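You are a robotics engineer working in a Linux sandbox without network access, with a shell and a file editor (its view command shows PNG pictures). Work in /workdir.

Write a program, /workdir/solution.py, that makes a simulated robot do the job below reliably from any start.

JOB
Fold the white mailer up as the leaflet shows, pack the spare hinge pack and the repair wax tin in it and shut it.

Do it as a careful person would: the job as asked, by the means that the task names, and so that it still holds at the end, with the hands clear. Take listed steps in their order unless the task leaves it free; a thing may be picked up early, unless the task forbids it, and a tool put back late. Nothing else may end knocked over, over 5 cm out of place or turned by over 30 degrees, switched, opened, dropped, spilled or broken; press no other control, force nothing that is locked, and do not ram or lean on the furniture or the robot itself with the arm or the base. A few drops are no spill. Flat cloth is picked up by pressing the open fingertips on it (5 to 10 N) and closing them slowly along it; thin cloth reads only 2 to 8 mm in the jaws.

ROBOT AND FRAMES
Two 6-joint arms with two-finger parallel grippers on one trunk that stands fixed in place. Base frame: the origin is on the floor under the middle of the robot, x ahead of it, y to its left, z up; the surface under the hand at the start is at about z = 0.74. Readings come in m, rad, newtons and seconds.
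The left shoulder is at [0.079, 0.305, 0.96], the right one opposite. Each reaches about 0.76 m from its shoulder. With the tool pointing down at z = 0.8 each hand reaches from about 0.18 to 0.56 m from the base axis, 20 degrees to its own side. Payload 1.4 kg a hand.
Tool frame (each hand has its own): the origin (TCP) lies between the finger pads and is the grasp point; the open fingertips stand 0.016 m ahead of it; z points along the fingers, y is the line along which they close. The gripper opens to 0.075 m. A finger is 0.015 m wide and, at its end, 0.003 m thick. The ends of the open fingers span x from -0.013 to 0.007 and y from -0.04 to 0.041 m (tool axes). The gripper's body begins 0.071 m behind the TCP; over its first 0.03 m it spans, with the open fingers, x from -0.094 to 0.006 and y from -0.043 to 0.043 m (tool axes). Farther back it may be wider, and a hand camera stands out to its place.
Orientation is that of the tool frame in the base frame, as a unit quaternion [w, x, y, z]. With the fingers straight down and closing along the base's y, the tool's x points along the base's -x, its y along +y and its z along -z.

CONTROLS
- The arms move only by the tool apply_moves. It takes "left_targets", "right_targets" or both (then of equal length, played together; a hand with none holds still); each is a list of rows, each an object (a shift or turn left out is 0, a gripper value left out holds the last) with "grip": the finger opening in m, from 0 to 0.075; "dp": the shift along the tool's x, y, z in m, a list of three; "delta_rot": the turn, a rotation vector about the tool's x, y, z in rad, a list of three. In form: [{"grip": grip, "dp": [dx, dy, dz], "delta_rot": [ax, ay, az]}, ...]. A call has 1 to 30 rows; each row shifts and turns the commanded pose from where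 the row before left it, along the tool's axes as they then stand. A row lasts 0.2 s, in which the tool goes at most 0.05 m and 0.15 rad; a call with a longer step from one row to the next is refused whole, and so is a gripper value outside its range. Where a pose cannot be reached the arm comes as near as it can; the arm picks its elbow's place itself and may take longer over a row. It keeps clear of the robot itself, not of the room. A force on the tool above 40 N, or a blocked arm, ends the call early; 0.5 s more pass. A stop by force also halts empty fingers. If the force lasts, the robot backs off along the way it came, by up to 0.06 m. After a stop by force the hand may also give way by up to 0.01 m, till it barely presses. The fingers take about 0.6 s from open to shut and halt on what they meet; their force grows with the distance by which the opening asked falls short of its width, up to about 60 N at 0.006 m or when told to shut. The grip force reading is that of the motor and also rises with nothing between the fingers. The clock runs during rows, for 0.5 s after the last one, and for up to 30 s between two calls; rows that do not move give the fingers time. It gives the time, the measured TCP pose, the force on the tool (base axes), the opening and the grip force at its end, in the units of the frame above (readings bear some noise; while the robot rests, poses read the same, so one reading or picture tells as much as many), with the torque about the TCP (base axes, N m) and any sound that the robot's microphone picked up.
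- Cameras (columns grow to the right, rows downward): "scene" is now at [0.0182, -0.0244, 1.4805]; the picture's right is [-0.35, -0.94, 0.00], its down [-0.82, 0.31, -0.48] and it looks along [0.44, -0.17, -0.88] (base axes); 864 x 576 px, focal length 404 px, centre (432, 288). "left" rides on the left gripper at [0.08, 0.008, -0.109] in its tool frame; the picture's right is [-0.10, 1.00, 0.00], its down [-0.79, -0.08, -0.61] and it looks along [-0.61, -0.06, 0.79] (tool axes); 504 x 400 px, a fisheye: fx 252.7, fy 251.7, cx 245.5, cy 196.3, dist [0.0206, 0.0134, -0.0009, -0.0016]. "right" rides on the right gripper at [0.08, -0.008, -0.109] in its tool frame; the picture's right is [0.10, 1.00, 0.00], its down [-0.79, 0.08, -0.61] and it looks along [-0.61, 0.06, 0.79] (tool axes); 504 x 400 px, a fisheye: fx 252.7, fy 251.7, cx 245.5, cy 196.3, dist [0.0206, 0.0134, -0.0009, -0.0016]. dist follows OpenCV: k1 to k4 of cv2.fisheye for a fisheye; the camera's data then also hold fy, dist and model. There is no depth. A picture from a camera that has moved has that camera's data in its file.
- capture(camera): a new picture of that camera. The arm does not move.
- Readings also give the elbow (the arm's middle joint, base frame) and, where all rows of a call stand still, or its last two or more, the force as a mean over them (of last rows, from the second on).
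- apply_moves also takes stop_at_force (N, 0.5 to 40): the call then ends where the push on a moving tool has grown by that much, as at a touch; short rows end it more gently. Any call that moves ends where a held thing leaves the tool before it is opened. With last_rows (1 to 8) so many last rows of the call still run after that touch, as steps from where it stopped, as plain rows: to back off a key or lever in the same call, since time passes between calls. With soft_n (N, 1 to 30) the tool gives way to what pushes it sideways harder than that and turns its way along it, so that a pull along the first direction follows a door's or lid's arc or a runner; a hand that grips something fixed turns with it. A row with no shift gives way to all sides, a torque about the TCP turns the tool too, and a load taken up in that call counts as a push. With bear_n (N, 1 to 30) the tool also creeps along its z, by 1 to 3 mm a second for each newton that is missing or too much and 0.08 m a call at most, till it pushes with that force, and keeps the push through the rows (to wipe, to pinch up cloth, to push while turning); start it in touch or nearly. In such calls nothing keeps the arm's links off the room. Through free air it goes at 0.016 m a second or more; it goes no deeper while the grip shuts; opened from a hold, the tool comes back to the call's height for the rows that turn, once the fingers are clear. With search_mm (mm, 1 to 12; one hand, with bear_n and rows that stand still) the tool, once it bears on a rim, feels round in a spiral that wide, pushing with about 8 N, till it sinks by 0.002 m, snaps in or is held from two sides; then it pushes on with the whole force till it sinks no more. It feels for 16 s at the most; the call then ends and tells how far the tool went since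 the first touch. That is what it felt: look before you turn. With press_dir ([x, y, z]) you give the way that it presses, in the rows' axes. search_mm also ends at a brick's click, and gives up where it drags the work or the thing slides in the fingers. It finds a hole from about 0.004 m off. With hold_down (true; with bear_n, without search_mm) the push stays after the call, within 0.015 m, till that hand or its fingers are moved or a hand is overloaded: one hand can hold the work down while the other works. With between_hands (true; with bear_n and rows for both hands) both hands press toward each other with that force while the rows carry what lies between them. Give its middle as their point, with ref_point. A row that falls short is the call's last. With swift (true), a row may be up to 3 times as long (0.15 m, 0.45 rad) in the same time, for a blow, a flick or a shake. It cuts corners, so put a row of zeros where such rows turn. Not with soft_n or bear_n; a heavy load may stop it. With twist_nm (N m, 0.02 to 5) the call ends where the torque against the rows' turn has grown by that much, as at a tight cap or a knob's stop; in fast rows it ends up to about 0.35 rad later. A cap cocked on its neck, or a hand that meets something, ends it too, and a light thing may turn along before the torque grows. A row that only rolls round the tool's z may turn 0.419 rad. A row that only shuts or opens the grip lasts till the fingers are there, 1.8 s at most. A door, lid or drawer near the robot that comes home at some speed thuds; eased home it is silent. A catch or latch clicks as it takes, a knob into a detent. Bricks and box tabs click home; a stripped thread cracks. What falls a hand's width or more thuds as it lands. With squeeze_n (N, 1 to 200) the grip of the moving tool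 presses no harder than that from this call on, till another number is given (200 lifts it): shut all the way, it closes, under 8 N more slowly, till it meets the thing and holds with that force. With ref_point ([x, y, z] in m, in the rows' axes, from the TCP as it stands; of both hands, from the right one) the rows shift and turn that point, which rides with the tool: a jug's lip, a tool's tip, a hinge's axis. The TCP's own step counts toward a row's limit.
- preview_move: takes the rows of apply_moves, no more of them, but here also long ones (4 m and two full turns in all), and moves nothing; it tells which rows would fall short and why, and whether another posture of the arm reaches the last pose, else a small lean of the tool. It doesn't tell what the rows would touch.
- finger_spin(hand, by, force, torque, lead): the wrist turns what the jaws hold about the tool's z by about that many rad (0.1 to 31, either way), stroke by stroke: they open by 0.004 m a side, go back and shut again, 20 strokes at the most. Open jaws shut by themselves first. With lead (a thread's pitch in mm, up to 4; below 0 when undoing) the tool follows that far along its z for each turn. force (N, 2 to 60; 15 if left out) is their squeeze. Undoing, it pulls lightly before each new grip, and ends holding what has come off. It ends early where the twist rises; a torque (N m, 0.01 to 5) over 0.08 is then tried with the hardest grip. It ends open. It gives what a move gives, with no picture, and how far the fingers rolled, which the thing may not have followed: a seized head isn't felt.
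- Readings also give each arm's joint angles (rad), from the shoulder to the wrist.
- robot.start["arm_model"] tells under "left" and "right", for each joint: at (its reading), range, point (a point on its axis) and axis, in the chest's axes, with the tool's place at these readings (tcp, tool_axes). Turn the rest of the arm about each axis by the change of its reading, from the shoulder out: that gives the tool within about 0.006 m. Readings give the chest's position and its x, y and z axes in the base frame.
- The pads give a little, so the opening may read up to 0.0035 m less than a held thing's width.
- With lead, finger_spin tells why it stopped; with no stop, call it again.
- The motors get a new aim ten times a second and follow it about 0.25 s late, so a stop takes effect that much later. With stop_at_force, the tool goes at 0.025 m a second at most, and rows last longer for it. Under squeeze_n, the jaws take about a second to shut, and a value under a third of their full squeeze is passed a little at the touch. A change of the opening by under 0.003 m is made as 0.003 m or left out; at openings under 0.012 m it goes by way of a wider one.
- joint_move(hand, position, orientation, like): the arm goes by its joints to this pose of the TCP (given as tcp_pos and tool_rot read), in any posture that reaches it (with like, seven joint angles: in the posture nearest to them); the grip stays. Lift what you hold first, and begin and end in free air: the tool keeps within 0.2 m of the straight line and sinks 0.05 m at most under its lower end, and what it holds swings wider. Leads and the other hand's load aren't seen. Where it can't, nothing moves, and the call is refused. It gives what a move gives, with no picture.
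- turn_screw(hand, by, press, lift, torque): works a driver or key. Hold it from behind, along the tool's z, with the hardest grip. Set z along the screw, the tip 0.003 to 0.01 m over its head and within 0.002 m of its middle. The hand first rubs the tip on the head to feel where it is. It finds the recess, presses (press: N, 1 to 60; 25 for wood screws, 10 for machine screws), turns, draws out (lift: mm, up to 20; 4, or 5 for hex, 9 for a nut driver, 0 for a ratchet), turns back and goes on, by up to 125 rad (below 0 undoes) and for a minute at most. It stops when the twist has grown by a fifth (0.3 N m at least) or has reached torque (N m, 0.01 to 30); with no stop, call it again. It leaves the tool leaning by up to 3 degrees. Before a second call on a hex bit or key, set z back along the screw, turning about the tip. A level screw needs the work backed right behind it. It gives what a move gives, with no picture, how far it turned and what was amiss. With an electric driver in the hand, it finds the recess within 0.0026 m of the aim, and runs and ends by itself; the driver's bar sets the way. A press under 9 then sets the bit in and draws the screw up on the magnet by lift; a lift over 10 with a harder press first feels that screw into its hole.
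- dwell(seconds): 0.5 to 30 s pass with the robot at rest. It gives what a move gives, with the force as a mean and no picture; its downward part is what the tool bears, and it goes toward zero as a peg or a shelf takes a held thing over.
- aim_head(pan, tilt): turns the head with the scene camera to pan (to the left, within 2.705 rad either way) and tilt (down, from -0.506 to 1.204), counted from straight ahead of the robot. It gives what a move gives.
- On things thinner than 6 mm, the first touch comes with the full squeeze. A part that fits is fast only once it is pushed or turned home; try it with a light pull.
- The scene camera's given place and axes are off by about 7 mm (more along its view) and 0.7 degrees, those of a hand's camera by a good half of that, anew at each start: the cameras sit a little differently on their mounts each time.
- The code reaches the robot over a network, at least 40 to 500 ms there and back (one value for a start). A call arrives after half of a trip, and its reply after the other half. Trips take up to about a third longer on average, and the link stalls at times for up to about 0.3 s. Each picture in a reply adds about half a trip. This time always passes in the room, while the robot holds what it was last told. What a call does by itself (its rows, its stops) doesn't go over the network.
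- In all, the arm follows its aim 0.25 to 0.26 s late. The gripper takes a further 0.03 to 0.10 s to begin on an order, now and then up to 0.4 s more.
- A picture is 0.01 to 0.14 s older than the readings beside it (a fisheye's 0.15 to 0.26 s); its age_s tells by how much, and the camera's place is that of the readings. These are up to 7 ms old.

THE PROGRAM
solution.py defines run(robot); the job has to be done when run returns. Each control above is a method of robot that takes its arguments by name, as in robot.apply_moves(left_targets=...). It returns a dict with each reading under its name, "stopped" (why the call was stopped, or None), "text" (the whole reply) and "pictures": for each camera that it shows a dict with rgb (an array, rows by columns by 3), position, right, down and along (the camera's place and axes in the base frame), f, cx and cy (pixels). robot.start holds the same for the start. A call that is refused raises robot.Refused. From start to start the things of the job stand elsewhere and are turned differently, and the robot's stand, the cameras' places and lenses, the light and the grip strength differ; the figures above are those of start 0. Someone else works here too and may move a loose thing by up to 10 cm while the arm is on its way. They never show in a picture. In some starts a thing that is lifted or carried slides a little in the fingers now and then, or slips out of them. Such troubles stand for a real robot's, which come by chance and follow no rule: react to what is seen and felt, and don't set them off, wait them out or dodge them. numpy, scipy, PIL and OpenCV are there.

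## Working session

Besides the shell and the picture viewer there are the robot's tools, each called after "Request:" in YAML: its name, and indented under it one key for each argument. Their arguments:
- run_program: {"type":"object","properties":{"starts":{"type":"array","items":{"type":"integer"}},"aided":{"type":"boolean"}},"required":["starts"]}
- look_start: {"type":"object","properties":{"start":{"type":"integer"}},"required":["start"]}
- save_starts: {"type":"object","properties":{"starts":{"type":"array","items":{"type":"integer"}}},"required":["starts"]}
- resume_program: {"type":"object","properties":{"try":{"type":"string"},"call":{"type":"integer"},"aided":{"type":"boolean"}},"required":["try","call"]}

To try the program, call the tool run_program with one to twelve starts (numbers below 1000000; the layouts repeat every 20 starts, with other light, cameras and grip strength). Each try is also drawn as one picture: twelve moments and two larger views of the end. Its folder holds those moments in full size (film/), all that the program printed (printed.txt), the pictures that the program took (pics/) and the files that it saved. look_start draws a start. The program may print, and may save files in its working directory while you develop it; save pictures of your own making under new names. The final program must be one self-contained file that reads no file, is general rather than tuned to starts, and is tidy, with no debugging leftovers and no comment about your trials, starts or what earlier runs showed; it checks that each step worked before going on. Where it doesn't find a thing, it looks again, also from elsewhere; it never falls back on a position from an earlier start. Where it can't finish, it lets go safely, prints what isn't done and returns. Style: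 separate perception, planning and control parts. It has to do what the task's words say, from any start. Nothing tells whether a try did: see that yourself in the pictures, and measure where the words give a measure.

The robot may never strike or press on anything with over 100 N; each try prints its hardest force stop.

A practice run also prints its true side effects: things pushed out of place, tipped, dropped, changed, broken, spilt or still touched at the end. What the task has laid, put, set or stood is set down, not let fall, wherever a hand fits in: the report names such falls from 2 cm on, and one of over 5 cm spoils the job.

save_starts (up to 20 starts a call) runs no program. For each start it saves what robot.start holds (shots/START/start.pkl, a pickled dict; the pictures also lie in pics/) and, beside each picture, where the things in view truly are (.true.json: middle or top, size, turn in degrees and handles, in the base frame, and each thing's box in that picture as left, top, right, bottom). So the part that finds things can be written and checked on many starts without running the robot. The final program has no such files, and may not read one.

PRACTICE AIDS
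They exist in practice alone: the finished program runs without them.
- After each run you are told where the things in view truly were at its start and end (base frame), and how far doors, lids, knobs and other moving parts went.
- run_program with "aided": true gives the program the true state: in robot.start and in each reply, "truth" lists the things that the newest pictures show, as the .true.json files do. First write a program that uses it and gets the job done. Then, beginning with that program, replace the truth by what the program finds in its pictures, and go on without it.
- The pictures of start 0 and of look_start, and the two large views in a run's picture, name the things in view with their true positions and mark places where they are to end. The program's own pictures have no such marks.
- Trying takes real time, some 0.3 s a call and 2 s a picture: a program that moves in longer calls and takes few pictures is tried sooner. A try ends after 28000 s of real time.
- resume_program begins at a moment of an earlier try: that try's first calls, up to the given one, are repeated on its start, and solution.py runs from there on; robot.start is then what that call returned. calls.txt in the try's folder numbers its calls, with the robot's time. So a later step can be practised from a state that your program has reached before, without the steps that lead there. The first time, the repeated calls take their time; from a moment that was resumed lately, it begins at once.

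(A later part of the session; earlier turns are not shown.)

```bash
cd /workdir; cat src/g_job.py
```

```text
# ----------------------------------------------------------------------- job

class Job:
    def __init__(self, robot):
        self.body = Body(robot)
        self.hands = self.body.hands
        self.head = self.blind = self.mailer = None
        self.folds = dict.fromkeys(PANELS, 0.0)
        self.locked = ["base"]

    # Coming and going

    def go(self, posture_angles, *names):
        self.body.move({name: posture(self.hands[name].arm, posture_angles, None) for name in names}, pace=0.045)

    def park(self, *names):
        self.go(PARKED, *names)
        for name in names:
            self.body.anchor(name)

    def back_off(self, name):
        """Let a hand relax and let go, and draw it back along its fingers or, failing that, upward."""
        hand = self.hands[name]
        for upward in (False, True):
            here = hand.here()
            ways = [here.moved(UP * distance if upward else behind(here, distance)) for distance in (0.09, 0.05, 0.02)]
            try:
                if hand.width > hand.grip + 0.001:
                    opened = here.moved(0, grip=0.075 if hand.width > 0.006 and hand.grip < 0.006 else hand.width + 0.02)
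                    self.body.move({name: [here, opened]}, pace=0.015, wait=3)
                away = next((aim for aim in ways if hand.arm.readings_for(aim.tool) is not None), here)
                return self.body.move({name: [here, away]}, pace=0.015)
            except Trouble as trouble:
                print(f"on the way back, {trouble}")

    def retire(self, name, *postures):
        """Bring a hand from its work to its parking place."""
        self.back_off(name)
        for posture_angles in (*postures, PARKED, PARKED):
            try:
                self.go(posture_angles, name)
                if posture_angles == PARKED:
                    return self.body.anchor(name)
            except Trouble as trouble:
                print(f"on the way back, {trouble}")
        raise Trouble(f"the {name} hand can't be parked")

    @contextmanager
    def using(self, name, *way_back):
        """Whatever befalls a hand's work, the hand is parked afterwards; pictures then tell what was achieved."""
        try:
            yield
        except Trouble as trouble:
            print(trouble)
        finally:
            self.retire(name, *way_back)

    def site(self, side):
        return Site(self.mailer, side, self.folds)

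    def work(self, *steps):
        """Follow steps, each a hand's name, its plan and what the plan needs; then park the hands, the last one first."""
        with ExitStack() as parking:
            busy = set()
            for name, plan, *needs in steps:
                if name not in busy:
                    busy.add(name)
                    parking.enter_context(self.using(name, READY))
                    self.go(READY, name)
                self.body.play(name, plan(self.site(name), *needs))

    # Looking

    def look(self):
        picture = self.body.picture("scene")
        if self.head is not None:
            picture.place = self.head
        return picture

    def look_from(self, name):
        hand, picture = self.hands[name], self.body.picture(name)
        picture.place = hand.tool() @ inverse(hand.arm.tool(hand.q)) @ picture.place @ nudge(hand.arm.errors[12:])
        return picture

    def find_blank(self):
        for _ in range(2):
            found = locate_blank(self.look())
            if found:
                self.mailer = found[0]
                return found[1]
            self.park(*SIDES)
        raise Trouble("the flat mailer isn't in sight")

    def survey(self):
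        """Use the flat blank as a gauge for the head camera and for both arms."""
        for _ in range(3):
            self.head = self.find_blank()
            blank, good = self.mailer, True
            for name, hand in self.hands.items():
                views = []
                for q in LOOKOUTS:
                    self.body.move({name: posture(hand.arm, q)}, pace=0.045, wait=2)
                    views.append(HandView(self.body.picture(name), hand.q, hand.ways))
                self.park(name)
                good &= calibrate_arm(hand.arm, views, blank) >= 5
            self.find_blank()
            if good and np.abs(difference(blank, self.mailer)).max() < 0.004:
                return self.centre_frame()
        raise Trouble("the arms could not be gauged against the flat mailer")

    def centre_frame(self):
        """Shift the head camera's frame onto the arms' readings, by which the robot keeps clear of its trunk."""
        arms, q = [hand.arm for hand in self.hands.values()], np.array(READY)
        shift = np.mean([(arm.tool(q) - arm.true_tool(q))[:3, 3] for arm in arms], axis=0) * [1, 1, 0]
        self.head, self.mailer = pose(place=shift) @ self.head, pose(place=shift) @ self.mailer
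        for arm in arms:
            arm.errors[6:9] += shift

    def find(self, thing):
        for _ in range(2):
            found = find_thing(self.look(), thing)
            if found is not None:
                return found
            self.park(*SIDES)
        raise Trouble(f"the {thing.name} isn't in sight")

    def observe(self, *guesses, **loose):
        """See where the mailer is and how it is folded; guesses name folds that may have changed, loose their ranges."""
        free = [name for name in self.folds if name not in self.locked]
        guesses = [{**self.folds, **guess} for guess in (*guesses, {})]
        self.mailer, self.folds, matched = follow_mailer(self.look(), self.blind, self.mailer, guesses, loose, free)
        return matched

    def observe_lid(self):
        """From above, a lid that stands ajar looks much like a shut one; so a hand looks from the side."""
        guesses = [{**self.folds, "back": 90, "lid": lid, "tuck": tuck} for lid, tuck in ((90, 98), (70, 108), (48, 58), (0, 45))]
        self.observe(*guesses)
        with self.using("right", READY):
            self.go(READY, "right")
            self.body.play("right", side_view(self.site("right")))
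            picture = self.look_from("right")
            dark = picture.rgb.max(axis=2) < 0.4 * np.percentile(picture.rgb, 95)
            self.folds = follow_mailer(picture, dark, self.mailer, guesses, dict(lid=(0, 93), tuck=(30, 110)), ["lid", "tuck"])[1]

    # Making room

    def slide(self, name, start, end, force):
        """Press a fingertip on something and draw it over the bench."""
        hand, way = self.hands[name], unit(end - start)
        first, last = (from_above(hand.arm, point) for point in (start, end))
        if first is None or last is None:
            raise Trouble(f"{np.round(start, 3)} is out of reach")
        pull = force * (0.35 * way - UP)
        with self.using(name):
            self.body.play(name, press(first, force, UP * 0.04) + [Move([first.moved(0, push=pull), last.moved(0, push=pull)], pace=0.012)])
            for _ in range(6):
                short = np.clip((end - hand.tip()) @ way, 0, 0.02)
                if short > 0.003:
                    last = last.moved(way * short, push=pull)
                    self.body.move({name: last}, pace=0.012, wait=1)

    def swing_blank(self, angle):
        name, aims = plan_swing({name: hand.arm for name, hand in self.hands.items()}, self.mailer, angle)
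        back = unit(aims[-2].point - aims[-1].point) * 0.008
        with self.using(name):
            self.body.play(name, arrive(aims[0], UP * 0.04) + [Move([aims[0].moved(0, push=-2 * UP)] + aims[1:], pace=0.012),
                                                               Move([aims[-1].moved(back, push=np.zeros(3))], wait=0)])

    def set_aside(self, thing, leeway=0.035):
        """Slide a thing out of the mailer's way, to where its hand can take it. Returns its pose."""
        spot, height = np.array([0.41, -0.43 * SIDES[thing.hand], BENCH]), UP * thing.size[2]
        for _ in range(5):
            place = self.find(thing)
            if np.abs(place[:3, 3] - spot).max() < leeway:
                return place
            self.slide(thing.hand, place[:3, 3] + height, spot + height, 5)
        raise Trouble(f"the {thing.name} could not be moved aside")

    def square_blank(self):
        """Slide and turn the flat blank until it lies before the robot with its lid pointing away."""
        target = WALL_PLACES["front"]
        for _ in range(30):
            self.find_blank()
            middle, angle = carry(self.mailer, BLANK_MIDDLE), wrap(yaw_of(target) - yaw_of(self.mailer))
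            straight = abs(angle) < 0.05
            spot = carry(target, BLANK_MIDDLE) if abs(angle) < 0.3 else TURNING_SPOT
            if np.linalg.norm(middle - spot) > (0.009 if straight else 0.022):
                self.slide("right" if middle[1] < 0 else "left", middle + UP * CARD / 1000, spot + UP * CARD / 1000, 14)
            elif not straight:
                self.swing_blank(angle)
            else:
                return
        raise Trouble("the flat mailer could not be brought into place")

    def prepare(self):
        self.body.call("aim_head", pan=0, tilt=1.1)
        self.park(*SIDES)
        self.survey()
        first = self.mailer
        for thing in (PACK, TIN):
            self.set_aside(thing)
        self.square_blank()
        if np.linalg.norm(carry(first, BLANK_MIDDLE) - carry(self.mailer, BLANK_MIDDLE)) > 0.1:
            self.survey()
        self.blind = blind_spots(self.look(), self.mailer)
        self.observe()

    # Folding

    def keep_in_place(self, target=BOX_PLACE, leeway=0.012):
        """Take the mailer to the target if it stands off it: by its front wall, once that is up."""
        for _ in range(4):
            off = difference(target, self.mailer)
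            if np.linalg.norm(off[:2]) < leeway and abs(off[5]) < 6.5 * leeway:
                return
            if self.folds["front"] > 55:
                self.work(("left", hold_front_wall, target))
                self.observe(front=(60, 105))
            else:
                self.square_blank()
                self.observe()
        raise Trouble("the mailer could not be brought into place")

    def stand_wall(self, wall):
        lift_hold, push_hold = (("left", hold_flat, *table[wall]) for table in (LIFT_HOLD, PUSH_HOLD))
        push = {"front": push_front_wall, "back": push_back_wall}[wall]
        guesses = [{"base": 0, wall: angle} for angle in (86, 50, 20, 0)]
        guesses += [{"base": angle, wall: angle} for angle in range(8, 36, 3) if wall == "back"]
        top, pushed = 154, False
        for _ in range(8):
            angle = self.folds[wall]
            if angle > 83:
                return
            if self.folds["base"] == 0:
                self.keep_in_place(WALL_PLACES[wall], 0.015 if angle < 9 else 0.03)
            if angle < 9:
                self.work(lift_hold, ("right", lift_wall, wall))
            else:
                if pushed and angle < 70:
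                    self.work(lift_hold, ("right", flatten_ear, wall, angle, 50))
                top, pushed = min(top + 5 * (angle > 70), 164), True
                self.work(push_hold, ("right", push, top))
            self.observe(*guesses, **{f"{side}_{wall}_ear": (-60, 30) for side in SIDES if pushed}, **{wall: (0, 110)})
        raise Trouble(f"the {wall} wall doesn't stand")

    def fold_ear(self, side, wall):
        ear, push = f"{side}_{wall}_ear", {"front": push_front_ear, "back": push_back_ear}[wall]
        top = 168
        for _ in range(5):
            self.keep_in_place()
            self.work((OTHER[side], hold_front_wall), (side, push, top))
            self.observe({ear: 93}, back=(60, 100), **{ear: (-45, 125)})
            if self.folds[ear] > 80:
                return
            top = min(top + 4 * (self.folds[ear] > 65), 176)
        raise Trouble(f"the {side} {wall} ear doesn't stay in")

    def straighten_back(self):
        for _ in range(2):
            if self.folds["back"] < 83:
                self.work(("left", straighten_back_wall))
                self.observe({"back": 86}, back=(60, 100))

    def observe_side(self, side):
        """Whether a side stands rolled; if it doesn't, the folds tell how far it has sprung back."""
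        outer, top, inner = (f"{side}_{part}" for part in ("outer", "top", "inner"))
        shapes = ((90, 84, 96), (50, 55, 52), (50, 55, 25), (50, 55, 5), (45, 3, 3))
        self.observe(*(dict(zip((outer, top, inner), shape)) for shape in shapes), **{outer: (0, 90), inner: (0, 105)})
        return self.folds[outer] > 80

    def fold_side(self, side):
        outer, top, inner = flap = [f"{side}_{part}" for part in ("outer", "top", "inner")]
        other, clicks = OTHER[side], self.body.clicks
        for _ in range(10):
            if self.folds[outer] > 80:
                self.work((side, lock_side))
            else:
                if side == "right":
                    self.straighten_back()
                self.keep_in_place()
                if sum(self.folds[part] for part in flap) < 14:
                    self.work((other, hold_front_wall), (other, tip_box, 7), (side, lift_side), (other, tip_box, 0))
                    self.observe({outer: 8, top: 15, inner: 4}, **{outer: (0, 45)})
                    continue
                self.work((other, hold_floor), (side, roll_side), (other, leave_floor), (side, pinch_side))
            if self.observe_side(side):
                self.work((side, seat_side))
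                if self.observe_side(side) and self.body.clicks - clicks >= 2:
                    walls = [*flap, f"{side}_front_ear", f"{side}_back_ear"]
                    self.folds.update(dict.fromkeys(walls, 90.0))
                    self.locked += walls
                    return self.observe()
        raise Trouble(f"the {side} side's tabs didn't click home")

    # Packing

    def in_box(self, thing):
        place = find_thing(self.look(), thing, BENCH + CARD / 1000, self.mailer[:3, 3], hidden=0.035)
        return place is not None and np.all(np.abs(self.site("right").local(place[:3, 3])[:2]) < (85, 50))

    def fetch(self, thing, place):
        """Take a thing into the box, once the hand's own camera has seen it lie still."""
        name, hand = thing.hand, self.hands[thing.hand]
        for _ in range(3):
            around = grasp(hand.arm, place, thing)
            self.body.move({name: around.moved(UP * 0.05, free=True)}, pace=0.04, wait=2)
            before, place = place, find_thing(self.look_from(name), thing, near=place[:3, 3])
            if place is None:
                raise Trouble(f"the {thing.name} is no longer under the hand")
            if np.linalg.norm(place[:3, 3] - before[:3, 3]) < 0.012:
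                break
        try:
            self.body.play(name, put_in(self.site(name), around, thing))
        except Trouble:
            height = hand.tip()[2] - BENCH
            if thing.in_jaws[0] < hand.width < thing.in_jaws[1] and height > 0.02:
                self.body.move({name: hand.here().moved(UP * (0.11 - height))}, squeeze_n=GENTLE)
                self.body.play(name, put_aside(self.site(name)))
            raise

    def pack(self, thing):
        for _ in range(4):
            self.keep_in_place()
            place = self.set_aside(thing, 0.06)
            with self.using(thing.hand, READY):
                self.fetch(thing, place)
            self.observe()
            if self.in_box(thing):
                return
        raise Trouble(f"the {thing.name} isn't in the mailer")

    # Shutting

    def fold_wing(self, side):
        wing, top = side + "_wing", 170
        for _ in range(5):
            self.keep_in_place()
            self.work((OTHER[side], hold_front_wall), (side, push_wing, top))
            self.observe({wing: 93}, **{wing: (-10, 125)})
            if self.folds[wing] > 86:
                return
            top = min(top + 4 * (self.folds[wing] > 70), 177)
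        raise Trouble(f"the lid's {side} wing doesn't stay in")

    def fold_tuck(self):
        for top in (83, 85, 90):
            self.keep_in_place()
            self.work(("left", hold_side_wall), ("right", bend_tuck, top))
            self.observe({"tuck": 45}, tuck=(-10, 80))
            if self.folds["tuck"] > 35:
                return
        raise Trouble("the tuck flap doesn't stay bent")

    def shut(self):
        for _ in range(4):
            if self.folds["lid"] < 20:
                self.keep_in_place()
            if self.folds["lid"] > 66:
                self.work(("right", press_lid, min(self.folds["lid"], 85)))
            else:
                self.work(("left", hold_side_wall), ("right", shut_lid))
            self.observe_lid()
            if self.folds["lid"] > 86:
                return
        raise Trouble("the lid doesn't stay shut")

    def stages(self):
        """The job's stages in their order, each with its name."""
        yield "laying the blank out", self.prepare
        for wall in ("front", "back"):
            yield f"standing the {wall} wall up", partial(self.stand_wall, wall)
        for side in SIDES:
            for wall in ("back", "front"):
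                yield f"folding the {side} {wall} ear in", partial(self.fold_ear, side, wall)
        for side in SIDES:
            yield f"rolling the {side} side", partial(self.fold_side, side)
        for thing in (PACK, TIN):
            yield f"packing the {thing.name}", partial(self.pack, thing)
        for side in ("left", "right"):
            yield f"folding the lid's {side} wing in", partial(self.fold_wing, side)
        yield "bending the tuck flap", self.fold_tuck
        yield "shutting the lid", self.shut


def run(robot):
    job = Job(robot)
    for name, stage in job.stages():
        try:
            stage()
        except Trouble as trouble:
            print(f"Not done, from {name} on: {trouble}")
            return
    print("The mailer is folded, packed and shut.")
```

```bash
cd /workdir; cat src/e_control.py src/f_planning.py
```

```text
# ------------------------------------------------------------------- control

STIFFNESS = np.array([80, 80, 80, 10, 10, 10.0])
DROOP = np.array([0, -5, -3, -1, 0, 0]) * 1e-3
FRICTION = np.array([5.3, 4.5, 11, 17.5, 19, 15]) * 1e-3
FRICTION_PER_LOAD = np.array([0, 6.0, 3.0, 5.0, 0, 0]) * 1e-3


@dataclass
class Aim:
    """Where the tool's point 'at' truly is to be, and with what force it is to push there.

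    A free aim is reached by turning the joints evenly, any other one along a straight line.
    With 'effort' the hand pushes up to that much harder (N) where something holds it back.
    """
    point: np.ndarray
    rotation: np.ndarray
    at: np.ndarray = field(default_factory=TIP.copy)
    push: np.ndarray = field(default_factory=lambda: np.zeros(3))
    grip: float = None
    free: bool = False
    effort: float = 0

    @property
    def tool(self):
        return pose(self.rotation, self.point - self.rotation @ self.at)

    def moved(self, shift, **changes):
        return replace(self, point=self.point + shift, **changes)


@dataclass
class Move:
    """A stretch of one hand's way, with what must be true at its end.

    pace is the longest step of one row; jaws is the range of the opening; slack is the greatest miss.
    """
    aims: list
    pace: float = 0.01
    wait: int = 1
    settle: bool = False
    squeeze: float = 200
    carrying: bool = False
    jaws: tuple = (-1, 1)
    slack: float = np.inf


class Hand:
    """Turns aims into commands for one soft arm, leading each joint by its friction and its load."""

    def __init__(self, name, reading):
        self.name, self.arm = name, Arm(name)
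        self.read(reading)
        self.at, self.grip = TIP, self.width
        self.start_afresh()

    def start_afresh(self):
        """Take the measured pose as the commanded one, as the robot does after a stop."""
        self.command = self.arm.tool(self.q)
        self.goal, self.turning_point = self.q.copy(), self.q.copy()
        self.ways, self.trim, self.load, self.push = np.zeros(6), np.zeros(6), np.zeros(6), np.zeros(3)

    def read(self, reading):
        self.q = self.arm.joints(pose(from_quaternion(reading[self.name + "_tool_rot"]), reading[self.name + "_tcp_pos"]))
        self.width, self.joint_angles = reading[self.name + "_width"], list(reading[self.name + "_joint angles"])

    def tool(self):
        return self.arm.true_tool(self.q, self.ways)

    def tip(self):
        return carry(self.tool(), self.at)

    def here(self):
        return Aim(self.tip(), self.arm.true_tool(self.goal)[:3, :3], self.at)

    def miss(self):
        """How far the working point is from where it was sent."""
        return self.tip() - carry(self.arm.true_tool(self.goal), self.at)

    def readings_for(self, aim):
        """Joint readings for an aim; the tool leans a little where the wrist is at its limit."""
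        across = unit(np.cross(aim.point - self.arm.shoulder, UP)) * np.sign(self.arm.joints(aim.tool)[3])
        for lean in np.arange(0, 0.25, 0.01):
            q = self.arm.readings_for(replace(aim, rotation=turn(across * lean) @ aim.rotation).tool, 0.04)
            if q is not None:
                return q
        raise Trouble(f"the {self.name} hand can't reach {np.round(aim.point, 3)}")

    def rows_needed(self, aim, pace):
        way = np.linalg.norm(aim.point - carry(self.arm.true_tool(self.goal), aim.at))
        swing = np.abs(self.readings_for(aim) - self.goal).max()
        squeeze = 0 if aim.grip is None else abs(aim.grip - self.grip)
        press = np.linalg.norm(aim.push - self.push)
        return int(np.ceil(max((way + 0.002 * press) / pace, swing / min(0.12, 6 * pace), squeeze / (2 * pace), press / 4, 0.5)))

    def friction(self, q):
        return FRICTION + BACKLASH + FRICTION_PER_LOAD * np.abs(self.arm.weight_torques(q))

    def lead(self, q):
        """The command that brings the joints to readings q."""
        moved = np.abs(q - self.turning_point) > 0.0015
        self.ways = np.where(moved, np.sign(q - self.turning_point), self.ways)
        self.turning_point = np.where(moved, q, self.turning_point)
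        pushing = self.load + self.arm.levers(q, self.at) @ self.push / STIFFNESS
        ahead = q + DROOP + self.trim + self.friction(q) * self.ways + pushing
        return self.arm.tool(np.clip(ahead, JOINT_LOW + 0.005, JOINT_HIGH - 0.005))

    def commands(self, aim, count):
        """(commanded pose, grip) for each of count steps to the aim."""
        first, last = self.goal, self.readings_for(aim)
        start = self.arm.true_tool(first)
        origin, spin = carry(start, aim.at), turn_vector(start[:3, :3].T @ aim.rotation)
        push, load, grip, steps = self.push, self.load, self.grip, []
        self.at = aim.at
        for u in np.arange(1, count + 1) / count:
            if aim.free:
                q = first + (last - first) * u
                self.trim = self.trim * (1 - u)
            else:
                between = replace(aim, point=origin + (aim.point - origin) * u, rotation=start[:3, :3] @ turn(spin * u))
                q = self.readings_for(between)
            self.push = push + (aim.push - push) * u
            self.load = load if aim.effort else load * (1 - u)
            self.grip = grip if aim.grip is None else grip + (aim.grip - grip) * u
            steps.append((self.lead(q), self.grip))
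        self.goal = last
        return steps

    def take_up_load(self, before, limit):
        """From how the joints came from 'before' toward their goal, add the load that they met, up to limit (N)."""
        went = np.where(np.abs(self.q - before) > 0.002, np.sign(self.q - before), 0)
        short = self.goal + BACKLASH * self.ways - self.q
        sliding = short + self.friction(self.q) * (self.ways - went)
        self.load = self.load + np.where(went != 0, sliding, np.where(np.sign(short) == self.ways, short, 0))
        levers = self.arm.levers(self.goal, self.at)
        force = np.linalg.solve(levers.T @ (levers / STIFFNESS[:, None]), levers.T @ self.load)
        self.load = self.load * min(1, limit / (np.linalg.norm(force) + 1e-9))
        self.ways, self.turning_point = np.where(went != 0, went, self.ways), self.q.copy()

    def correction(self):
        """A command that takes out what the joints still miss."""
        short = self.goal + BACKLASH * self.ways - self.q
        wrong = np.abs(short) > 0.002
        self.trim = self.trim + np.where(wrong & (np.sign(short) == self.ways), short, 0)
        self.ways = np.where(wrong, np.sign(short), self.ways)
        self.turning_point = self.goal.copy()
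        return self.lead(self.goal), self.grip


class Body:
    """Both hands and the head."""

    def __init__(self, robot):
        self.robot = robot
        self.hands = {name: Hand(name, robot.start) for name in SIDES}
        self.clicks = 0

    def call(self, control, **arguments):
        try:
            reply = getattr(self.robot, control)(**arguments)
        except self.robot.Refused as refusal:
            raise Trouble(f"{control} was refused: {refusal}") from refusal
        if "left_tcp_pos" in reply:
            for hand in self.hands.values():
                hand.read(reply)
            self.clicks += sum(line.count("click") for line in re.findall(r"heard.*", reply["text"]))
        return reply

    def picture(self, camera):
        return Picture(self.call("capture", camera=camera)["pictures"][camera])

    def move(self, paths, pace=0.02, wait=0, **options):
        """Take each hand named in paths through its aims; pace is the longest step of one row."""
        paths = {name: path if isinstance(path, list) else [path] for name, path in paths.items()}
        steps = {name: [] for name in paths}
        for i in range(max(map(len, paths.values()))):
            aims = {name: path[min(i, len(path) - 1)] for name, path in paths.items()}
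            count = max(self.hands[name].rows_needed(aim, pace) for name, aim in aims.items())
            for name, aim in aims.items():
                steps[name] += self.hands[name].commands(aim, count)
        self.send({name: s + s[-1:] * wait for name, s in steps.items()}, **options)

    def play(self, name, moves):
        hand = self.hands[name]
        for move in moves:
            if move.aims[0].effort:
                for aim in move.aims:
                    self.labour(name, aim)
            else:
                self.move({name: move.aims}, move.pace, move.wait, carrying=move.carrying, squeeze_n=move.squeeze)
            if move.settle:
                self.settle(name)
            if not move.jaws[0] <= hand.width <= move.jaws[1]:
                raise Trouble(f"the {name} hand's jaws stand at {hand.width * 1000:.1f} mm")
            if np.linalg.norm(hand.miss()) > move.slack:
                raise Trouble(f"the {name} hand is held back by {np.linalg.norm(hand.miss()) * 1000:.0f} mm")

    def labour(self, name, aim):
        """Take a hand to its aim against a load that isn't known."""
        hand = self.hands[name]
        for _ in range(3):
            before = hand.q
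            self.move({name: aim}, pace=0.008, wait=1)
            hand.take_up_load(before, aim.effort)
            if np.linalg.norm(hand.miss()) < 0.004:
                break

    def settle(self, name):
        """Bring a hand that hangs in free air exactly to its aim."""
        hand = self.hands[name]
        for _ in range(3):
            if np.linalg.norm(hand.miss()) > 0.002:
                self.send({name: [hand.correction()] * 2})

    def anchor(self, name):
        """Rows are relative, so give a hand in free air its commanded pose outright."""
        hand = self.hands[name]
        self.call("joint_move", hand=name, position=hand.command[:3, 3].tolist(),
                  orientation=to_quaternion(hand.command[:3, :3]).tolist(), like=hand.joint_angles)

    def rows(self, steps):
        """Cut the way through the commanded poses into rows that the robot takes."""
        rows, now = [], {name: self.hands[name].command for name in steps}
        for together in zip(*steps.values()):
            ways = {name: difference(now[name], tool) for name, (tool, _) in zip(steps, together)}
            parts = 1 + int(max(max(np.linalg.norm(w[:3]) / 0.048, np.linalg.norm(w[3:]) / 0.145) for w in ways.values()))
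            rows += [{name: (now[name] @ nudge(ways[name] * (k + 1) / parts), grip)
                      for name, (_, grip) in zip(steps, together)} for k in range(parts)]
            now = {name: rows[-1][name][0] for name in steps}
        return rows

    def send(self, steps, carrying=False, **options):
        """Play the commanded poses. Card that slides out of the jaws doesn't end the move, unless it is carried."""
        rows = self.rows(steps)
        while rows:
            targets = {name + "_targets": [] for name in steps}
            for row in rows[:30]:
                for name, (tool, grip) in row.items():
                    step = difference(self.hands[name].command, tool)
                    self.hands[name].command = tool
                    targets[name + "_targets"].append({"dp": step[:3].tolist(), "delta_rot": step[3:].tolist(),
                                                       "grip": float(np.clip(grip, 0, 0.075))})
            reply = self.call("apply_moves", **targets, **options)
            slipped = re.search(r"row (\d+).*left the tool", reply["stopped"] or "")
            if slipped and not carrying:
                for name in steps:
                    self.hands[name].command = self.hands[name].arm.tool(self.hands[name].q)
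                rows = self.rows({name: [row[name] for row in rows[int(slipped[1]) - 1:]] for name in steps})
            elif reply["stopped"] or "out of reach" in reply["text"]:
                for name in steps:
                    self.hands[name].start_afresh()
                    if not reply["stopped"]:
                        self.anchor(name)
                raise Trouble(f"a move was cut short: {reply['stopped'] or 'out of reach'}")
            else:
                rows = rows[30:]


# ------------------------------------------------------------------ planning

WALL_PLACES = {"front": on_bench(0.376, 0.04, np.radians(-88)), "back": on_bench(0.355, 0, np.radians(-98))}
BOX_PLACE = on_bench(0.39, 0, -np.pi / 2)
TURNING_SPOT = np.array([0.39, 0, BENCH])
GYRATION = 0.157
PARKED = (-0.9, 0, 1.9, 1.2, 1.57, 0)
READY = (0.4, 0, 1.9, 1.2, 1.57, 0)
LOOKOUTS = ((0.0, 0.9, 1.4, 1.3, 1.0, 1.1), (0.0, 0.3, 2.5, 0.1, 0.7, 1.7), (1.0, 0.9, 1.2, 1.3, 1.4, 0.5),
            (0.4, 0.5, 2.1, 1.1, 0.9, -1.7), (0.1, 0.8, 1.2, 1.0, 0.9, -1.3), (0.9, 0.3, 2.4, -0.1, 2.2, -1.0),
            (0.4, 0.1, 2.5, -0.2, 2.1, -0.2), (1.0, 0.7, 1.8, -0.1, 2.3, 1.4))
CARD_IN_JAWS = (0.0012, 0.005)
ramp = np.interp


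class Site:
    """One side of the mailer, for making aims in its frame (mm). The left side is mirrored into a right one."""

    def __init__(self, mailer, side="right", folds=None):
        self.mailer, self.side, self.mirror = mailer, side, np.array([SIDES[side], 1, 1])
        self.folds = {name.removeprefix(side + "_"): angle for name, angle in (folds or {}).items()}

    def panel(self, name, **folds):
        """A panel's pose, with some folds other than they are now."""
        def full(part):
            return part if part in PANELS else "right_" + part

        now = {part: angle for part, angle in self.folds.items() if not part.startswith((OTHER[self.side], "base"))}
        return panel_poses({full(part): angle for part, angle in {**now, **folds}.items()})[full(name)]

    def way(self, vector):
        return self.mailer[:3, :3] @ (self.mirror * vector)

    def shift(self, *millimetres):
        return self.way(millimetres) / 1000

    def point(self, millimetres):
        return self.mailer[:3, 3] + self.shift(*millimetres)

    def local(self, point):
        return carry(inverse(self.mailer), point) * self.mirror * 1000

    def aim(self, point, along, camera, push=(0, 0, 0), grip=0.0, finger=None, effort=0):
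        """The fingertips point 'along' with the camera toward 'camera'.

        With 'finger', the point is the inner edge of the open fingertip that lies that way.
        """
        rotation, at = axes(self.way(along), self.way(camera)), TIP.copy()
        if finger is not None:
            at[1] = np.sign(rotation[:, 1] @ self.way(finger)) * grip / 2
        return Aim(self.point(point), rotation, at, self.way(push), grip, effort=effort)

    def aim_on(self, panel, point, along, camera, **more):
        """An aim that is fixed to a panel."""
        return self.aim(carry(panel, point), panel[:3, :3] @ along, panel[:3, :3] @ camera, **more)


def lean(x=0, y=0):
    """Downward, and by these degrees toward +x and +y."""
    return unit([np.tan(np.radians(x)), np.tan(np.radians(y)), -1])


def degrees_between(first, last, step):
    return np.linspace(first, last, 1 + max(1, int(np.ceil(abs(last - first) / step))))


def arrive(aim, offset):
    """From free air, by way of a point at this offset, to just short of an aim."""
    loose = replace(aim, push=np.zeros(3), effort=0)
    return [Move([loose.moved(offset, free=True)], pace=0.04, wait=0),
            Move([loose.moved(unit(offset) * 0.008)], pace=0.012, settle=True)]


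def behind(aim, distance):
    return -aim.rotation[:, 2] * distance


def press(aim, force, offset):
    """Bear down at an aim: lightly first, for a finger that finds nothing there would fly on."""
    steps = ((3, 0.004, 0.011), (min(force, 8), 0.01, 0.014), (force, 0.01, 0.02))
    return arrive(aim, offset) + [Move([aim.moved(0, push=-push * UP)], pace, slack=slack) for push, pace, slack in steps]


def posture(arm, q, grip=0.0):
    tool = arm.true_tool(np.array(q))
    return Aim(carry(tool, TIP), tool[:3, :3], grip=grip, free=True)


def from_above(arm, point):
    """An aim for the shut fingers at a point, leaning outward as the reach demands, or None beyond the reach."""
    out = (point - arm.shoulder) * [1, 1, 0]
    lean, out = 200 * max(0, np.linalg.norm(out) - 0.45), unit(out)
    # At a great lean the camera must be beside the fingers, or it would meet the bench.
    aim = Aim(point, axes(out * sin(lean) - UP * cos(lean), -out if lean < 36 else np.cross(out, UP) * arm.sign), grip=0.0)
    return aim if all(arm.readings_for(aim.moved(UP * z).tool, 0.08) is not None for z in (0, 0.045)) else None


def edge_stroke(arm, blank, edge, outward, angle):
    """Aims for a fingertip on the bench that draws an edge of the flat blank round, and the turn that they give.

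    The stroke never leads away from the robot: pushed that way, the soft arm digs its fingers in.
    """
    middle, way = carry(blank, BLANK_MIDDLE), np.sign(angle)
    lever = np.cross(outward, edge - middle)[2]
    if way * lever < 0.1:
        return [], 0
    pivot = middle + np.cross(outward, UP) * GYRATION ** 2 / lever
    aims, reached = [], 0
    for swept in np.r_[-way * 0.045, np.linspace(0, angle, 2 + int(abs(angle) / 0.06))]:
        spin = turn(UP * swept)
        point, normal = pivot + spin @ (edge - pivot), spin @ outward
        heading, drift = unit(way * np.cross(UP, point - pivot)), pivot + spin @ (middle - pivot) - TURNING_SPOT
        aim, out = from_above(arm, point), (point - arm.shoulder) * [1, 1, 0]
        if (aim is None or point[0] < 0.27 or np.linalg.norm(out) > 0.62 or heading @ unit(out) > 0.1
                or np.linalg.norm(drift) > 0.09):
            break
        half_finger = np.abs(normal @ aim.rotation) @ [0.01, 0.003, 0]
        aims.append(aim.moved(normal * half_finger, push=2 * heading - 2 * UP))
        reached = abs(swept) if len(aims) > 1 else 0
    return aims, reached


def plan_swing(arms, blank, angle):
    """The hand and the stroke that turn the flat blank by as much of the angle as can be done at once."""
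    name = "left" if angle > 0 else "right"
    edges = [((220, 63), (0, 1)), ((225, -62), (0, -1)), ((93, 288), (1, 0)), ((153.5, 222), (1, 0)),
             ((168, -100), (1, 0)), ((130, -129), (0.08, -1)), ((155, 121), (0.49, 0.87)), ((135, 159), (0.79, -0.61))]
    sites = [Site(blank, side) for side in SIDES]
    aims, reached = max((edge_stroke(arms[name], blank, site.point((*edge, 0)), site.way((*outward, 0)), angle)
                         for edge, outward in edges for site in sites), key=lambda stroke: stroke[1])
    if not reached:
        raise Trouble("no edge of the flat mailer can be drawn round")
    return name, aims
```

```bash
cd /workdir; cat src/c_mailer.py src/d_watch.py; cat hx.py; cat seg.sh r.sh
```

```text
# -------------------------------------------------------------- mailer model

CARD = 3.0
BLANK_MIDDLE = np.array([0, 0.055, 0])


@dataclass
class Panel:
    """A panel of the flat blank: its crease lies 'crease' along the way 'out' from the base's middle.

    corners runs anticlockwise; cuts lists the free edges, with the card on their left.
    """
    parent: str
    out: tuple
    crease: float
    corners: list
    cuts: list

    def flipped(self, x, y, parent):
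        def flip(points):
            return [(x * a, y * b) for a, b in points][::x * y]
        return Panel(parent, (x * self.out[0], y * self.out[1]), self.crease,
                     flip(self.corners), [flip(cut) for cut in self.cuts])


def blank_panels():
    def box(x0, y0, x1, y1):
        return [(x0, y0), (x1, y0), (x1, y1), (x0, y1)]

    slots = [cut for x in (-102.3, 102.3) for y in (-35, 35)
             for cut in ([(x - 2.2, y - 13), (x - 2.2, y + 13)], [(x + 2.2, y + 13), (x + 2.2, y - 13)])]
    tuck = [(92.6, 262), (92.6, 297), (87.7, 312.6), (73, 319.7), (-73, 319.7), (-87.7, 312.6), (-92.6, 297), (-92.6, 262)]
    wing = [(99, 134), (116, 140.6), (128, 150.7), (141, 167.3), (153.5, 189.3), (153.5, 235), (99, 254.4)]
    ear = [(107, 70.3), (165, 70.3), (168.1, 74), (168.1, 114), (143.5, 127.6), (107, 130.4)]
    inner = [(180, -64.1), (244.3, -61.4), (244.3, 61.4), (180, 64.1)]
    panels = {
        "base": Panel("", (0, -1), -66.4, box(-108.3, -66.4, 108.3, 66.4), slots),
        "front": Panel("base", (0, -1), 66.4, box(-106, -132.4, 106, -66.4),
                       [[(-105, -132.4), (-12, -132.4)], [(12, -132.4), (105, -132.4)]]),
        "back": Panel("base", (0, 1), 66.4, box(-106, 66.4, 106, 131.4), []),
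        "lid": Panel("back", (0, 1), 131.4, box(-98, 131.4, 98, 260.8), []),
        "tuck": Panel("lid", (0, 1), 260.8, tuck, [tuck]),
    }
    for side, s in SIDES.items():
        panels[side + "_wing"] = Panel("", (1, 0), 97, wing, [wing[1:]]).flipped(s, 1, "lid")
        for wall, w in (("front", -1), ("back", 1)):
            panels[f"{side}_{wall}_ear"] = Panel("", (1, 0), 104.8, ear, [ear[2:]]).flipped(s, w, wall)
        panels[side + "_outer"] = Panel("", (1, 0), 108.3, box(108.3, -68.4, 173.3, 68.4), []).flipped(s, 1, "base")
        panels[side + "_top"] = Panel("", (1, 0), 173.3, box(173.3, -64, 180, 64), []).flipped(s, 1, side + "_outer")
        cuts = [inner[:2] + [(244.3, -51)], [(244.3, -20), (244.3, 20)], [(244.3, 51)] + inner[2:]]
        panels[side + "_inner"] = Panel("", (1, 0), 180, inner, cuts).flipped(s, 1, side + "_top")
    return panels


PANELS = blank_panels()


def panel_poses(folds):
    """What each panel's fold (degrees, by name) does to its flat coordinates (mm).

    The base's fold is how far it has rocked up about its back crease, as it does under a low lid's weight.
    """
    poses = {"": np.eye(4)}
    for name, panel in PANELS.items():
        x, y = panel.out
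        rotation = turn(np.radians(folds.get(name, 0)) * np.array([y, -x, 0]))
        pivot = np.array([x * panel.crease, y * panel.crease, CARD / 2])
        poses[name] = poses[panel.parent] @ pose(rotation, pivot - rotation @ pivot)
    del poses[""]
    return poses


def cut_samples(panel, step=5):
    """Points along a panel's free edges, each with the way out of the card."""
    points, outward = [], []
    for cut in panel.cuts:
        for a, b in zip(np.array(cut[:-1], float), np.array(cut[1:], float)):
            count = max(1, int(np.linalg.norm(b - a) / step))
            along = unit(b - a)
            points += [[*(a + (b - a) * (i + 0.5) / count), CARD] for i in range(count)]
            outward += [[along[1], -along[0], 0]] * count
    return np.reshape(points, (-1, 3)), np.reshape(outward, (-1, 3))


def flat_edges():
    """Points of the flat blank's outline (m), each with its two neighbours: along the edge and outside."""
    points, outward = (np.vstack(part) for part in zip(*map(cut_samples, PANELS.values())))
    return np.stack([points, points + np.cross([0, 0, 1], outward), points + outward]) / 1000


def within(corners, points, margin=0.0):
    """Whether flat points lie in an anticlockwise convex outline."""
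    corners = np.array(corners, float)
    outward = unit(np.roll(corners, -1, 0) - corners)[:, ::-1] * [1, -1]
    return np.all(points[..., :2] @ outward.T < np.sum(corners * outward, axis=1) + margin, axis=-1)


def rim(name):
    """Points round a panel, the way out of the card at each, and whether the card is cut there."""
    panel = PANELS[name]
    borders = [panel.corners + panel.corners[:1]] + (panel.cuts if name == "base" else [])
    points, outward = cut_samples(replace(panel, cuts=borders), 4)
    joined = [other for key, other in PANELS.items() if key == panel.parent or other.parent == name]
    return points, outward, ~np.any([within(other.corners, points + outward, 1.5) for other in joined], axis=0)


def nearest_card(poses, eye, points):
    """How far along each ray from the eye through a point the first panel lies (1 at the point)."""
    nearest = np.full(len(points), np.inf)
    for name, m in poses.items():
        start, rays = carry(inverse(m), eye), (points - eye) @ m[:3, :3]
        reach = (CARD / 2 - start[2]) / (rays[:, 2] + 1e-9)
        hit = within(PANELS[name].corners, start + reach[:, None] * rays)
        nearest = np.where(hit, np.minimum(nearest, reach), nearest)
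    return nearest


OUTLINE = flat_edges()
RIMS = {name: rim(name) for name in PANELS}


def whiteness(picture):
    """+1 where the picture has the hue of the card and -1 where it has that of the bench."""
    def hue(rgb):
        return np.log((rgb[..., 2] + 8.0) / (rgb[..., 0] + 8.0))

    around = picture.from_above(np.arange(0.26, 0.66, 0.004), np.arange(-0.33, 0.33, 0.004), BENCH)
    bench, card = np.percentile(hue(around), [20, 92])
    return np.clip(3 * (gaussian_filter(hue(picture.rgb), 0.6) - (card + bench) / 2) / (card - bench), -1, 1)


def silhouette(picture, place, folds, scale=1):
    """The mailer's mask in the picture, enlarged by scale, and the part of the picture that it covers."""
    poses = panel_poses(folds)
    faces = [carry(poses[name], [(*corner, CARD / 2) for corner in panel.corners]) for name, panel in PANELS.items()]
    pixels = (picture.pixels(carry(place, np.vstack(faces) / 1000)) + 0.5) * scale - 0.5
    size = np.array(picture.blue.shape[::-1]) * scale
    low, high = (np.clip(corner, 0, size - 1).astype(int) for corner in (pixels.min(axis=0), pixels.max(axis=0) + 2))
    mask = np.zeros((high - low + 1)[::-1], np.uint8)
    for face in np.split(pixels - low, np.cumsum([len(face) for face in faces[:-1]])):
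        cv2.fillConvexPoly(mask, np.round(face * 16).astype(np.int32), 1, shift=4)
    return mask, np.s_[low[1]:high[1] + 1, low[0]:high[0] + 1]


def seen_edges(picture, place, folds):
    """Where white card is seen to end: by panel, points (flat mm) with their neighbours along and beside the edge.

    Also tells, for all of them in turn, whether the card's dark cut face shows there.
    """
    poses, eye = panel_poses(folds), carry(inverse(place), picture.place[:3, 3]) * 1000
    edges, tests = [], []
    for name, (points, outward, cut) in RIMS.items():
        view = unit(carry(inverse(poses[name]), eye) - points)
        points, along = points * [1, 1, view[0, 2] > 0], np.cross(UP, outward)
        beside = unit(np.cross(along, view)) * np.sign(view[0, 2])
        edges.append(np.stack([points, points + along, points + beside]))
        tests.append((carry(poses[name], points - outward + view), carry(poses[name], points + 5 * beside),
                      cut & (np.sum(view * outward, axis=1) > 0.35)))
    inside, outside, dark = map(np.concatenate, zip(*tests))
    hits = nearest_card(poses, eye, np.vstack([inside, outside])).reshape(2, -1)
    shown = (hits[0] > 1) & (dark | np.isinf(hits[1]))
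    parts = np.split(shown, np.cumsum([edge.shape[1] for edge in edges]))
    return {name: edge[:, keep] for name, edge, keep in zip(RIMS, edges, parts)}, dark[shown]


def edge_pixels(picture, place, folds, edges):
    poses = panel_poses(folds)
    return picture.pixels(carry(place, np.concatenate([carry(poses[n], flat) for n, flat in edges.items()], axis=1) / 1000))


def fit_mailer(picture, place, folds, names, widths):
    """The pose and the named folds, from near ones, that lay the mailer's edges on the picture's."""
    def state(v):
        return place @ nudge([v[0], v[1], 0, 0, 0, v[2]]), {**folds, **{n: folds[n] + a for n, a in zip(names, v[3:])}}

    edges, _ = seen_edges(picture, place, folds)
    fit = fit_edges(picture, lambda v: edge_pixels(picture, *state(v), edges), [0.01, 0.01, 0.06] + [5] * len(names), widths)
    return *state(fit.values), fit.matched.mean()


def blind_spots(picture, blank):
    """Where the picture is as white as the card, but isn't the flat blank."""
    blind = (whiteness(picture) > -0.3).astype(np.uint8)
    mask, part = silhouette(picture, blank, {})
    blind[part] &= 1 - cv2.dilate(mask, np.ones((7, 7)))
    return blind


def match_measures(picture, blind):
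    """Two measures of how well a pose with its folds suits the picture: by the silhouette, and by the dark cut edges."""
    white = cv2.resize((whiteness(picture) * (1 - blind)).astype(np.float32), None, fx=3, fy=3)
    darker = 1 - picture.blue / cv2.morphologyEx(picture.blue, cv2.MORPH_CLOSE, np.ones((5, 5)))
    ridge = np.clip(cv2.dilate(gaussian_filter(darker, 0.6), np.ones((2, 2))) / 0.2, 0, 1)

    def covered(place, folds):
        mask, part = silhouette(picture, place, folds, 3)
        return np.sum(white[part] * mask) / 9

    def lined(place, folds):
        edges, dark = seen_edges(picture, place, folds)
        pixels = edge_pixels(picture, place, folds, edges)[:, dark]
        normals, scale = edge_normals(pixels)
        found = map_coordinates(ridge, (pixels[0] + 0.7 * normals + 0.5).T[::-1], order=1)
        return 12 * scale @ (found - 0.4)

    return covered, lined


def follow_mailer(picture, blind, place, guesses, loose, free):
    """The mailer's pose and folds, and the share of its edges that were found.

    guesses are folds that it may have now, loose gives the ranges of those in doubt, and free names all that can move.
    """
    covered, lined = match_measures(picture, blind)

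    def score(state):
        return covered(*state) + lined(*state)

    def slide(place, folds):
        ways = [sign * way for way in np.diag([1, 1, 0, 0, 0, 6])[[0, 1, 5]] for sign in (1, -1)]
        best, step = covered(place, folds), 0.016
        while step > 0.0009:
            near = [place @ nudge(way * step) for way in ways]
            values = [covered(moved, folds) for moved in near]
            if max(values) > best:
                best, place = max(values), near[np.argmax(values)]
            else:
                step /= 2
        return place, folds

    def scan(place, folds):
        for name, (low, high) in loose.items():
            place, folds = max(((place, {**folds, name: a}) for a in np.arange(low, high + 1, 3.0)), key=score)
        return place, folds

    likely = sorted((slide(place, folds) for folds in guesses), key=score)[-3:]
    state = max((scan(*state) for state in (*likely, slide(*scan(place, guesses[0])))), key=score)
    for _ in range(2):
        *state, matched = fit_mailer(picture, *scan(*slide(*state)), free, (2, 1.5, 1, 1))
    return *state, matched


"""dev harness: truth, logs, checkpoints"""
import pickle, sys, traceback, time, os
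import lib
from lib import *
np.set_printoptions(precision=3,suppress=True,linewidth=220)
S=dict(n=0,truth={},job=None,stage=0,film=False,t=0)
TRUE={'front':'front wall','back':'back wall','lid':'lid','tuck':'tuck flap'}
for s in SIDES: TRUE.update({f'{s}_{a}':f'{s} {b}' for a,b in (('front_ear','front ear'),('back_ear','back ear'),('outer','outer wall'),('top','wall top'),('inner','inner wall'),('wing','lid wing'))})
ABB={n:(''.join(w[0] for w in n.split('_')) if '_' in n else n[0].upper()) for n in PANELS}; ABB['base']='O'
def tr(*a):
    with open('trace.txt','a') as f: print(*a,file=f)
def say(*a): print(*a); tr(*a)
_call=Body.call
def call(self,control,**kw):
    try: r=_call(self,control,**kw)
    finally: S['n']+=1
    if control=='capture':
        S['truth'].update({t['name'].replace('white mailer ',''):dict(t,n=S['n']) for t in r.get('truth',[])}); S['shot']=r['pictures'][kw['camera']]
    if 'left_tcp_pos' in r:
        S['last']=r; S['t']=r.get('time_s',0)
        for l in r['text'].split('\n'):
            if l.strip() and not l.startswith(('time_s','left_','right_','chest','head pan','left joints allow','right joints allow','stops so far')): say('  !',S['n'],l[:200])
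    return r
Body.call=call
def save(name,**more):
    j=S['job']; pickle.dump(dict(S['shot'],truth=dict(S['truth']),n=S['n'],head=j.head,mailer=j.mailer,folds=dict(j.folds),**more),open(name+'.pkl','wb'))
def fresh(): return {k:S['truth'][v]['now'] for k,v in TRUE.items() if v in S['truth'] and S['truth'][v]['n']>=S['n']-1}
def where():
    m=S['truth'].get('white mailer')
    return f"@{m['centre'][0]*1000:.0f},{m['centre'][1]*1000:.0f},{m['centre'][2]*1000:.0f},{m['yaw']:.0f}"+(f" tilt{m['tilt']}" if m.get('tilt') else '') if m else ''
_observe=Job.observe
def observe(self,*guesses,**changed):
    before=dict(self.folds); place=self.mailer; t=time.process_time(); r=_observe(self,*guesses,**changed); T=fresh()
    save('o%04d'%S['n'],before=before,place=place,changed=changed,guesses=guesses,locked=list(self.locked),blind=np.packbits(self.blind))
    show=[k for k,a in self.folds.items() if k in changed or abs(a-T.get(k,a))>4 or abs(a-before[k])>3]
    m=S['truth'].get('white mailer'); p=self.mailer
    say(f"   see {p[0,3]*1000:.0f},{p[1,3]*1000:.0f},{np.degrees(yaw_of(p)):.0f}"+(f"({(p[0,3]-m['centre'][0])*1000:.0f},{(p[1,3]-m['centre'][1])*1000:.0f},{np.degrees(yaw_of(p))-m['yaw']:.0f})" if m else ''),f'm{r*100:.0f}',
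        ' '.join(f"{ABB[k]}{self.folds[k]:.0f}"+(f"({T[k]:.0f})" if k in T and abs(T[k]-self.folds[k])>1.5 else '' if k in T else '?') for k in show))
    return r
Job.observe=observe
_lid=Job.observe_lid
def observe_lid(self):
    _lid(self); save('s%04d'%S['n'],place=self.mailer,cam=S.get('cam')); say(f"   side L{self.folds['lid']:.0f} T{self.folds['tuck']:.0f}",{k:round(v) for k,v in ((k,S['truth'].get(TRUE[k],{}).get('now',-1)) for k in ('lid','tuck'))})
Job.observe_lid=observe_lid
_from=Job.look_from
def look_from(self,name):
    p=_from(self,name); S['cam']=p.place; return p
Job.look_from=look_from
def ckpt(job):
    r=job.body.robot; job.body.robot=None; pickle.dump((job,S['n'],S['truth'],S['stage']),open(f"ck{S['n']}.pkl",'wb')); job.body.robot=r
_work=Job.work
def work(self,*steps):
    main=[s for s in steps if not s[1].__name__.startswith(('hold','tip_box'))] or steps
    ckpt(self); say(S['n'],main[0][0][0],main[0][1].__name__,*[a for a in main[0][2:] if isinstance(a,(str,int))]); return _work(self,*steps)
Job.work=work
_pack=Job.pack
def pack(self,thing):
    ckpt(self); say(S['n'],'pack',thing.hand)
    try: _pack(self,thing)
    finally:
        t=S['truth'].get(thing.name)
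        if t: say('   at',np.round(Site(self.mailer).local(np.array(t['centre']))),t['yaw'],t.get('tilt'))
Job.pack=pack
def state(job,h):
    hand=job.hands[h]; R=job.mailer[:3,:3].T; i=lambda v:','.join(str(int(round(x))) for x in v); site=Site(job.mailer,h)
    J=hand.arm.levers(hand.goal,hand.at); load=np.linalg.solve(J.T@(J/STIFFNESS[:,None]),J.T@hand.load)
    return f"{h[0]}[{i(site.local(hand.tip()))}] m[{i(R@hand.miss()*1000*site.mirror)}] P[{i(R@(hand.push+load)*site.mirror)}] F[{i(R@S['last'][h+'_wrist_force']*site.mirror)}] w{hand.width*1000:.1f} g{S['last'][h+'_gripper_force']:.0f}"
def snap(job):
    if not S['film']: return ''
    job.body.picture('scene'); save('f%04d'%S['n']); return ' '.join(f'{ABB[k]}{a:.0f}' for k,a in fresh().items() if abs(a-job.folds[k])>2.5)+' '+where()
_play=Body.play
def play(self,name,moves):
    for i,m in enumerate(moves):
        try: _play(self,name,[m])
        finally:
            if S['job'].mailer is not None and not m.aims[0].effort: tr('     ',S['n'],f'm{i}',state(S['job'],name),snap(S['job']) if S['job'].blind is not None else '')
Body.play=play
_labour=Body.labour
def labour(self,name,aim):
    _labour(self,name,aim); tr('       ',S['n'],state(S['job'],name),snap(S['job']))
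Body.labour=labour
_back=Job.back_off
def back_off(self,name):
    _back(self,name)
    if S['film']: tr('      back',S['n'],state(self,name),snap(self))
Job.back_off=back_off
def load(robot,run,n):
    job,S['n'],S['truth'],S['stage']=pickle.load(open(f'/workdir/runs/{run}/ck{n}.pkl','rb')); job.body.robot=robot; S['job']=job; return job
def new(robot):
    S['job']=Job(robot); return S['job']
def stages(job,first=None,last=99):
    first=S['stage'] if first is None else first
    for i,(name,stage) in enumerate(job.stages()):
        if first<=i<=last: S['stage']=i; stage()
    say('END',S['n'],f"t{S['t']:.0f}",' '.join(f'{ABB[k]}{a:.0f}' for k,a in fresh().items()),where())
def guard(f):
    def run(robot):
        try: f(robot)
        except Trouble as e: say('TROUBLE',S['n'],e)
        except Exception: print(traceback.format_exc(chain=False)[-700:])
        print(' '*3000)
    return run
# seg.sh RUNDIR FROM TO
awk -v a=${2:-0} -v b=${3:-99999} '{n=$1; if(n=="!"||n=="back")n=$2; if(n=="see"||n=="side"||n=="at"||n=="the")n=last; last=n; if(n+0>=a && n+0<=b) print}' runs/$1/trace.txt | tr -s ' ' | cut -c1-150
# compact logs of the last N runs
for d in $(./last.sh ${1:-1}); do echo; echo "== $(basename $d)"; tr -s ' ' < $d/printed.txt | sed 's/ see [-0-9,]*([-0-9,]*) m[0-9]*/:/; s/(the readings are.*//; s/; the commanded pose.*//' | paste -sd' ' | sed 's/  */ /g; s/push_//g; s/hold_front_wall/HFW/g; s/straighten_back_wall/SBW/g; s/heard: click, click/CLICK/g; s/?//g; s/_side//g'; done
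```

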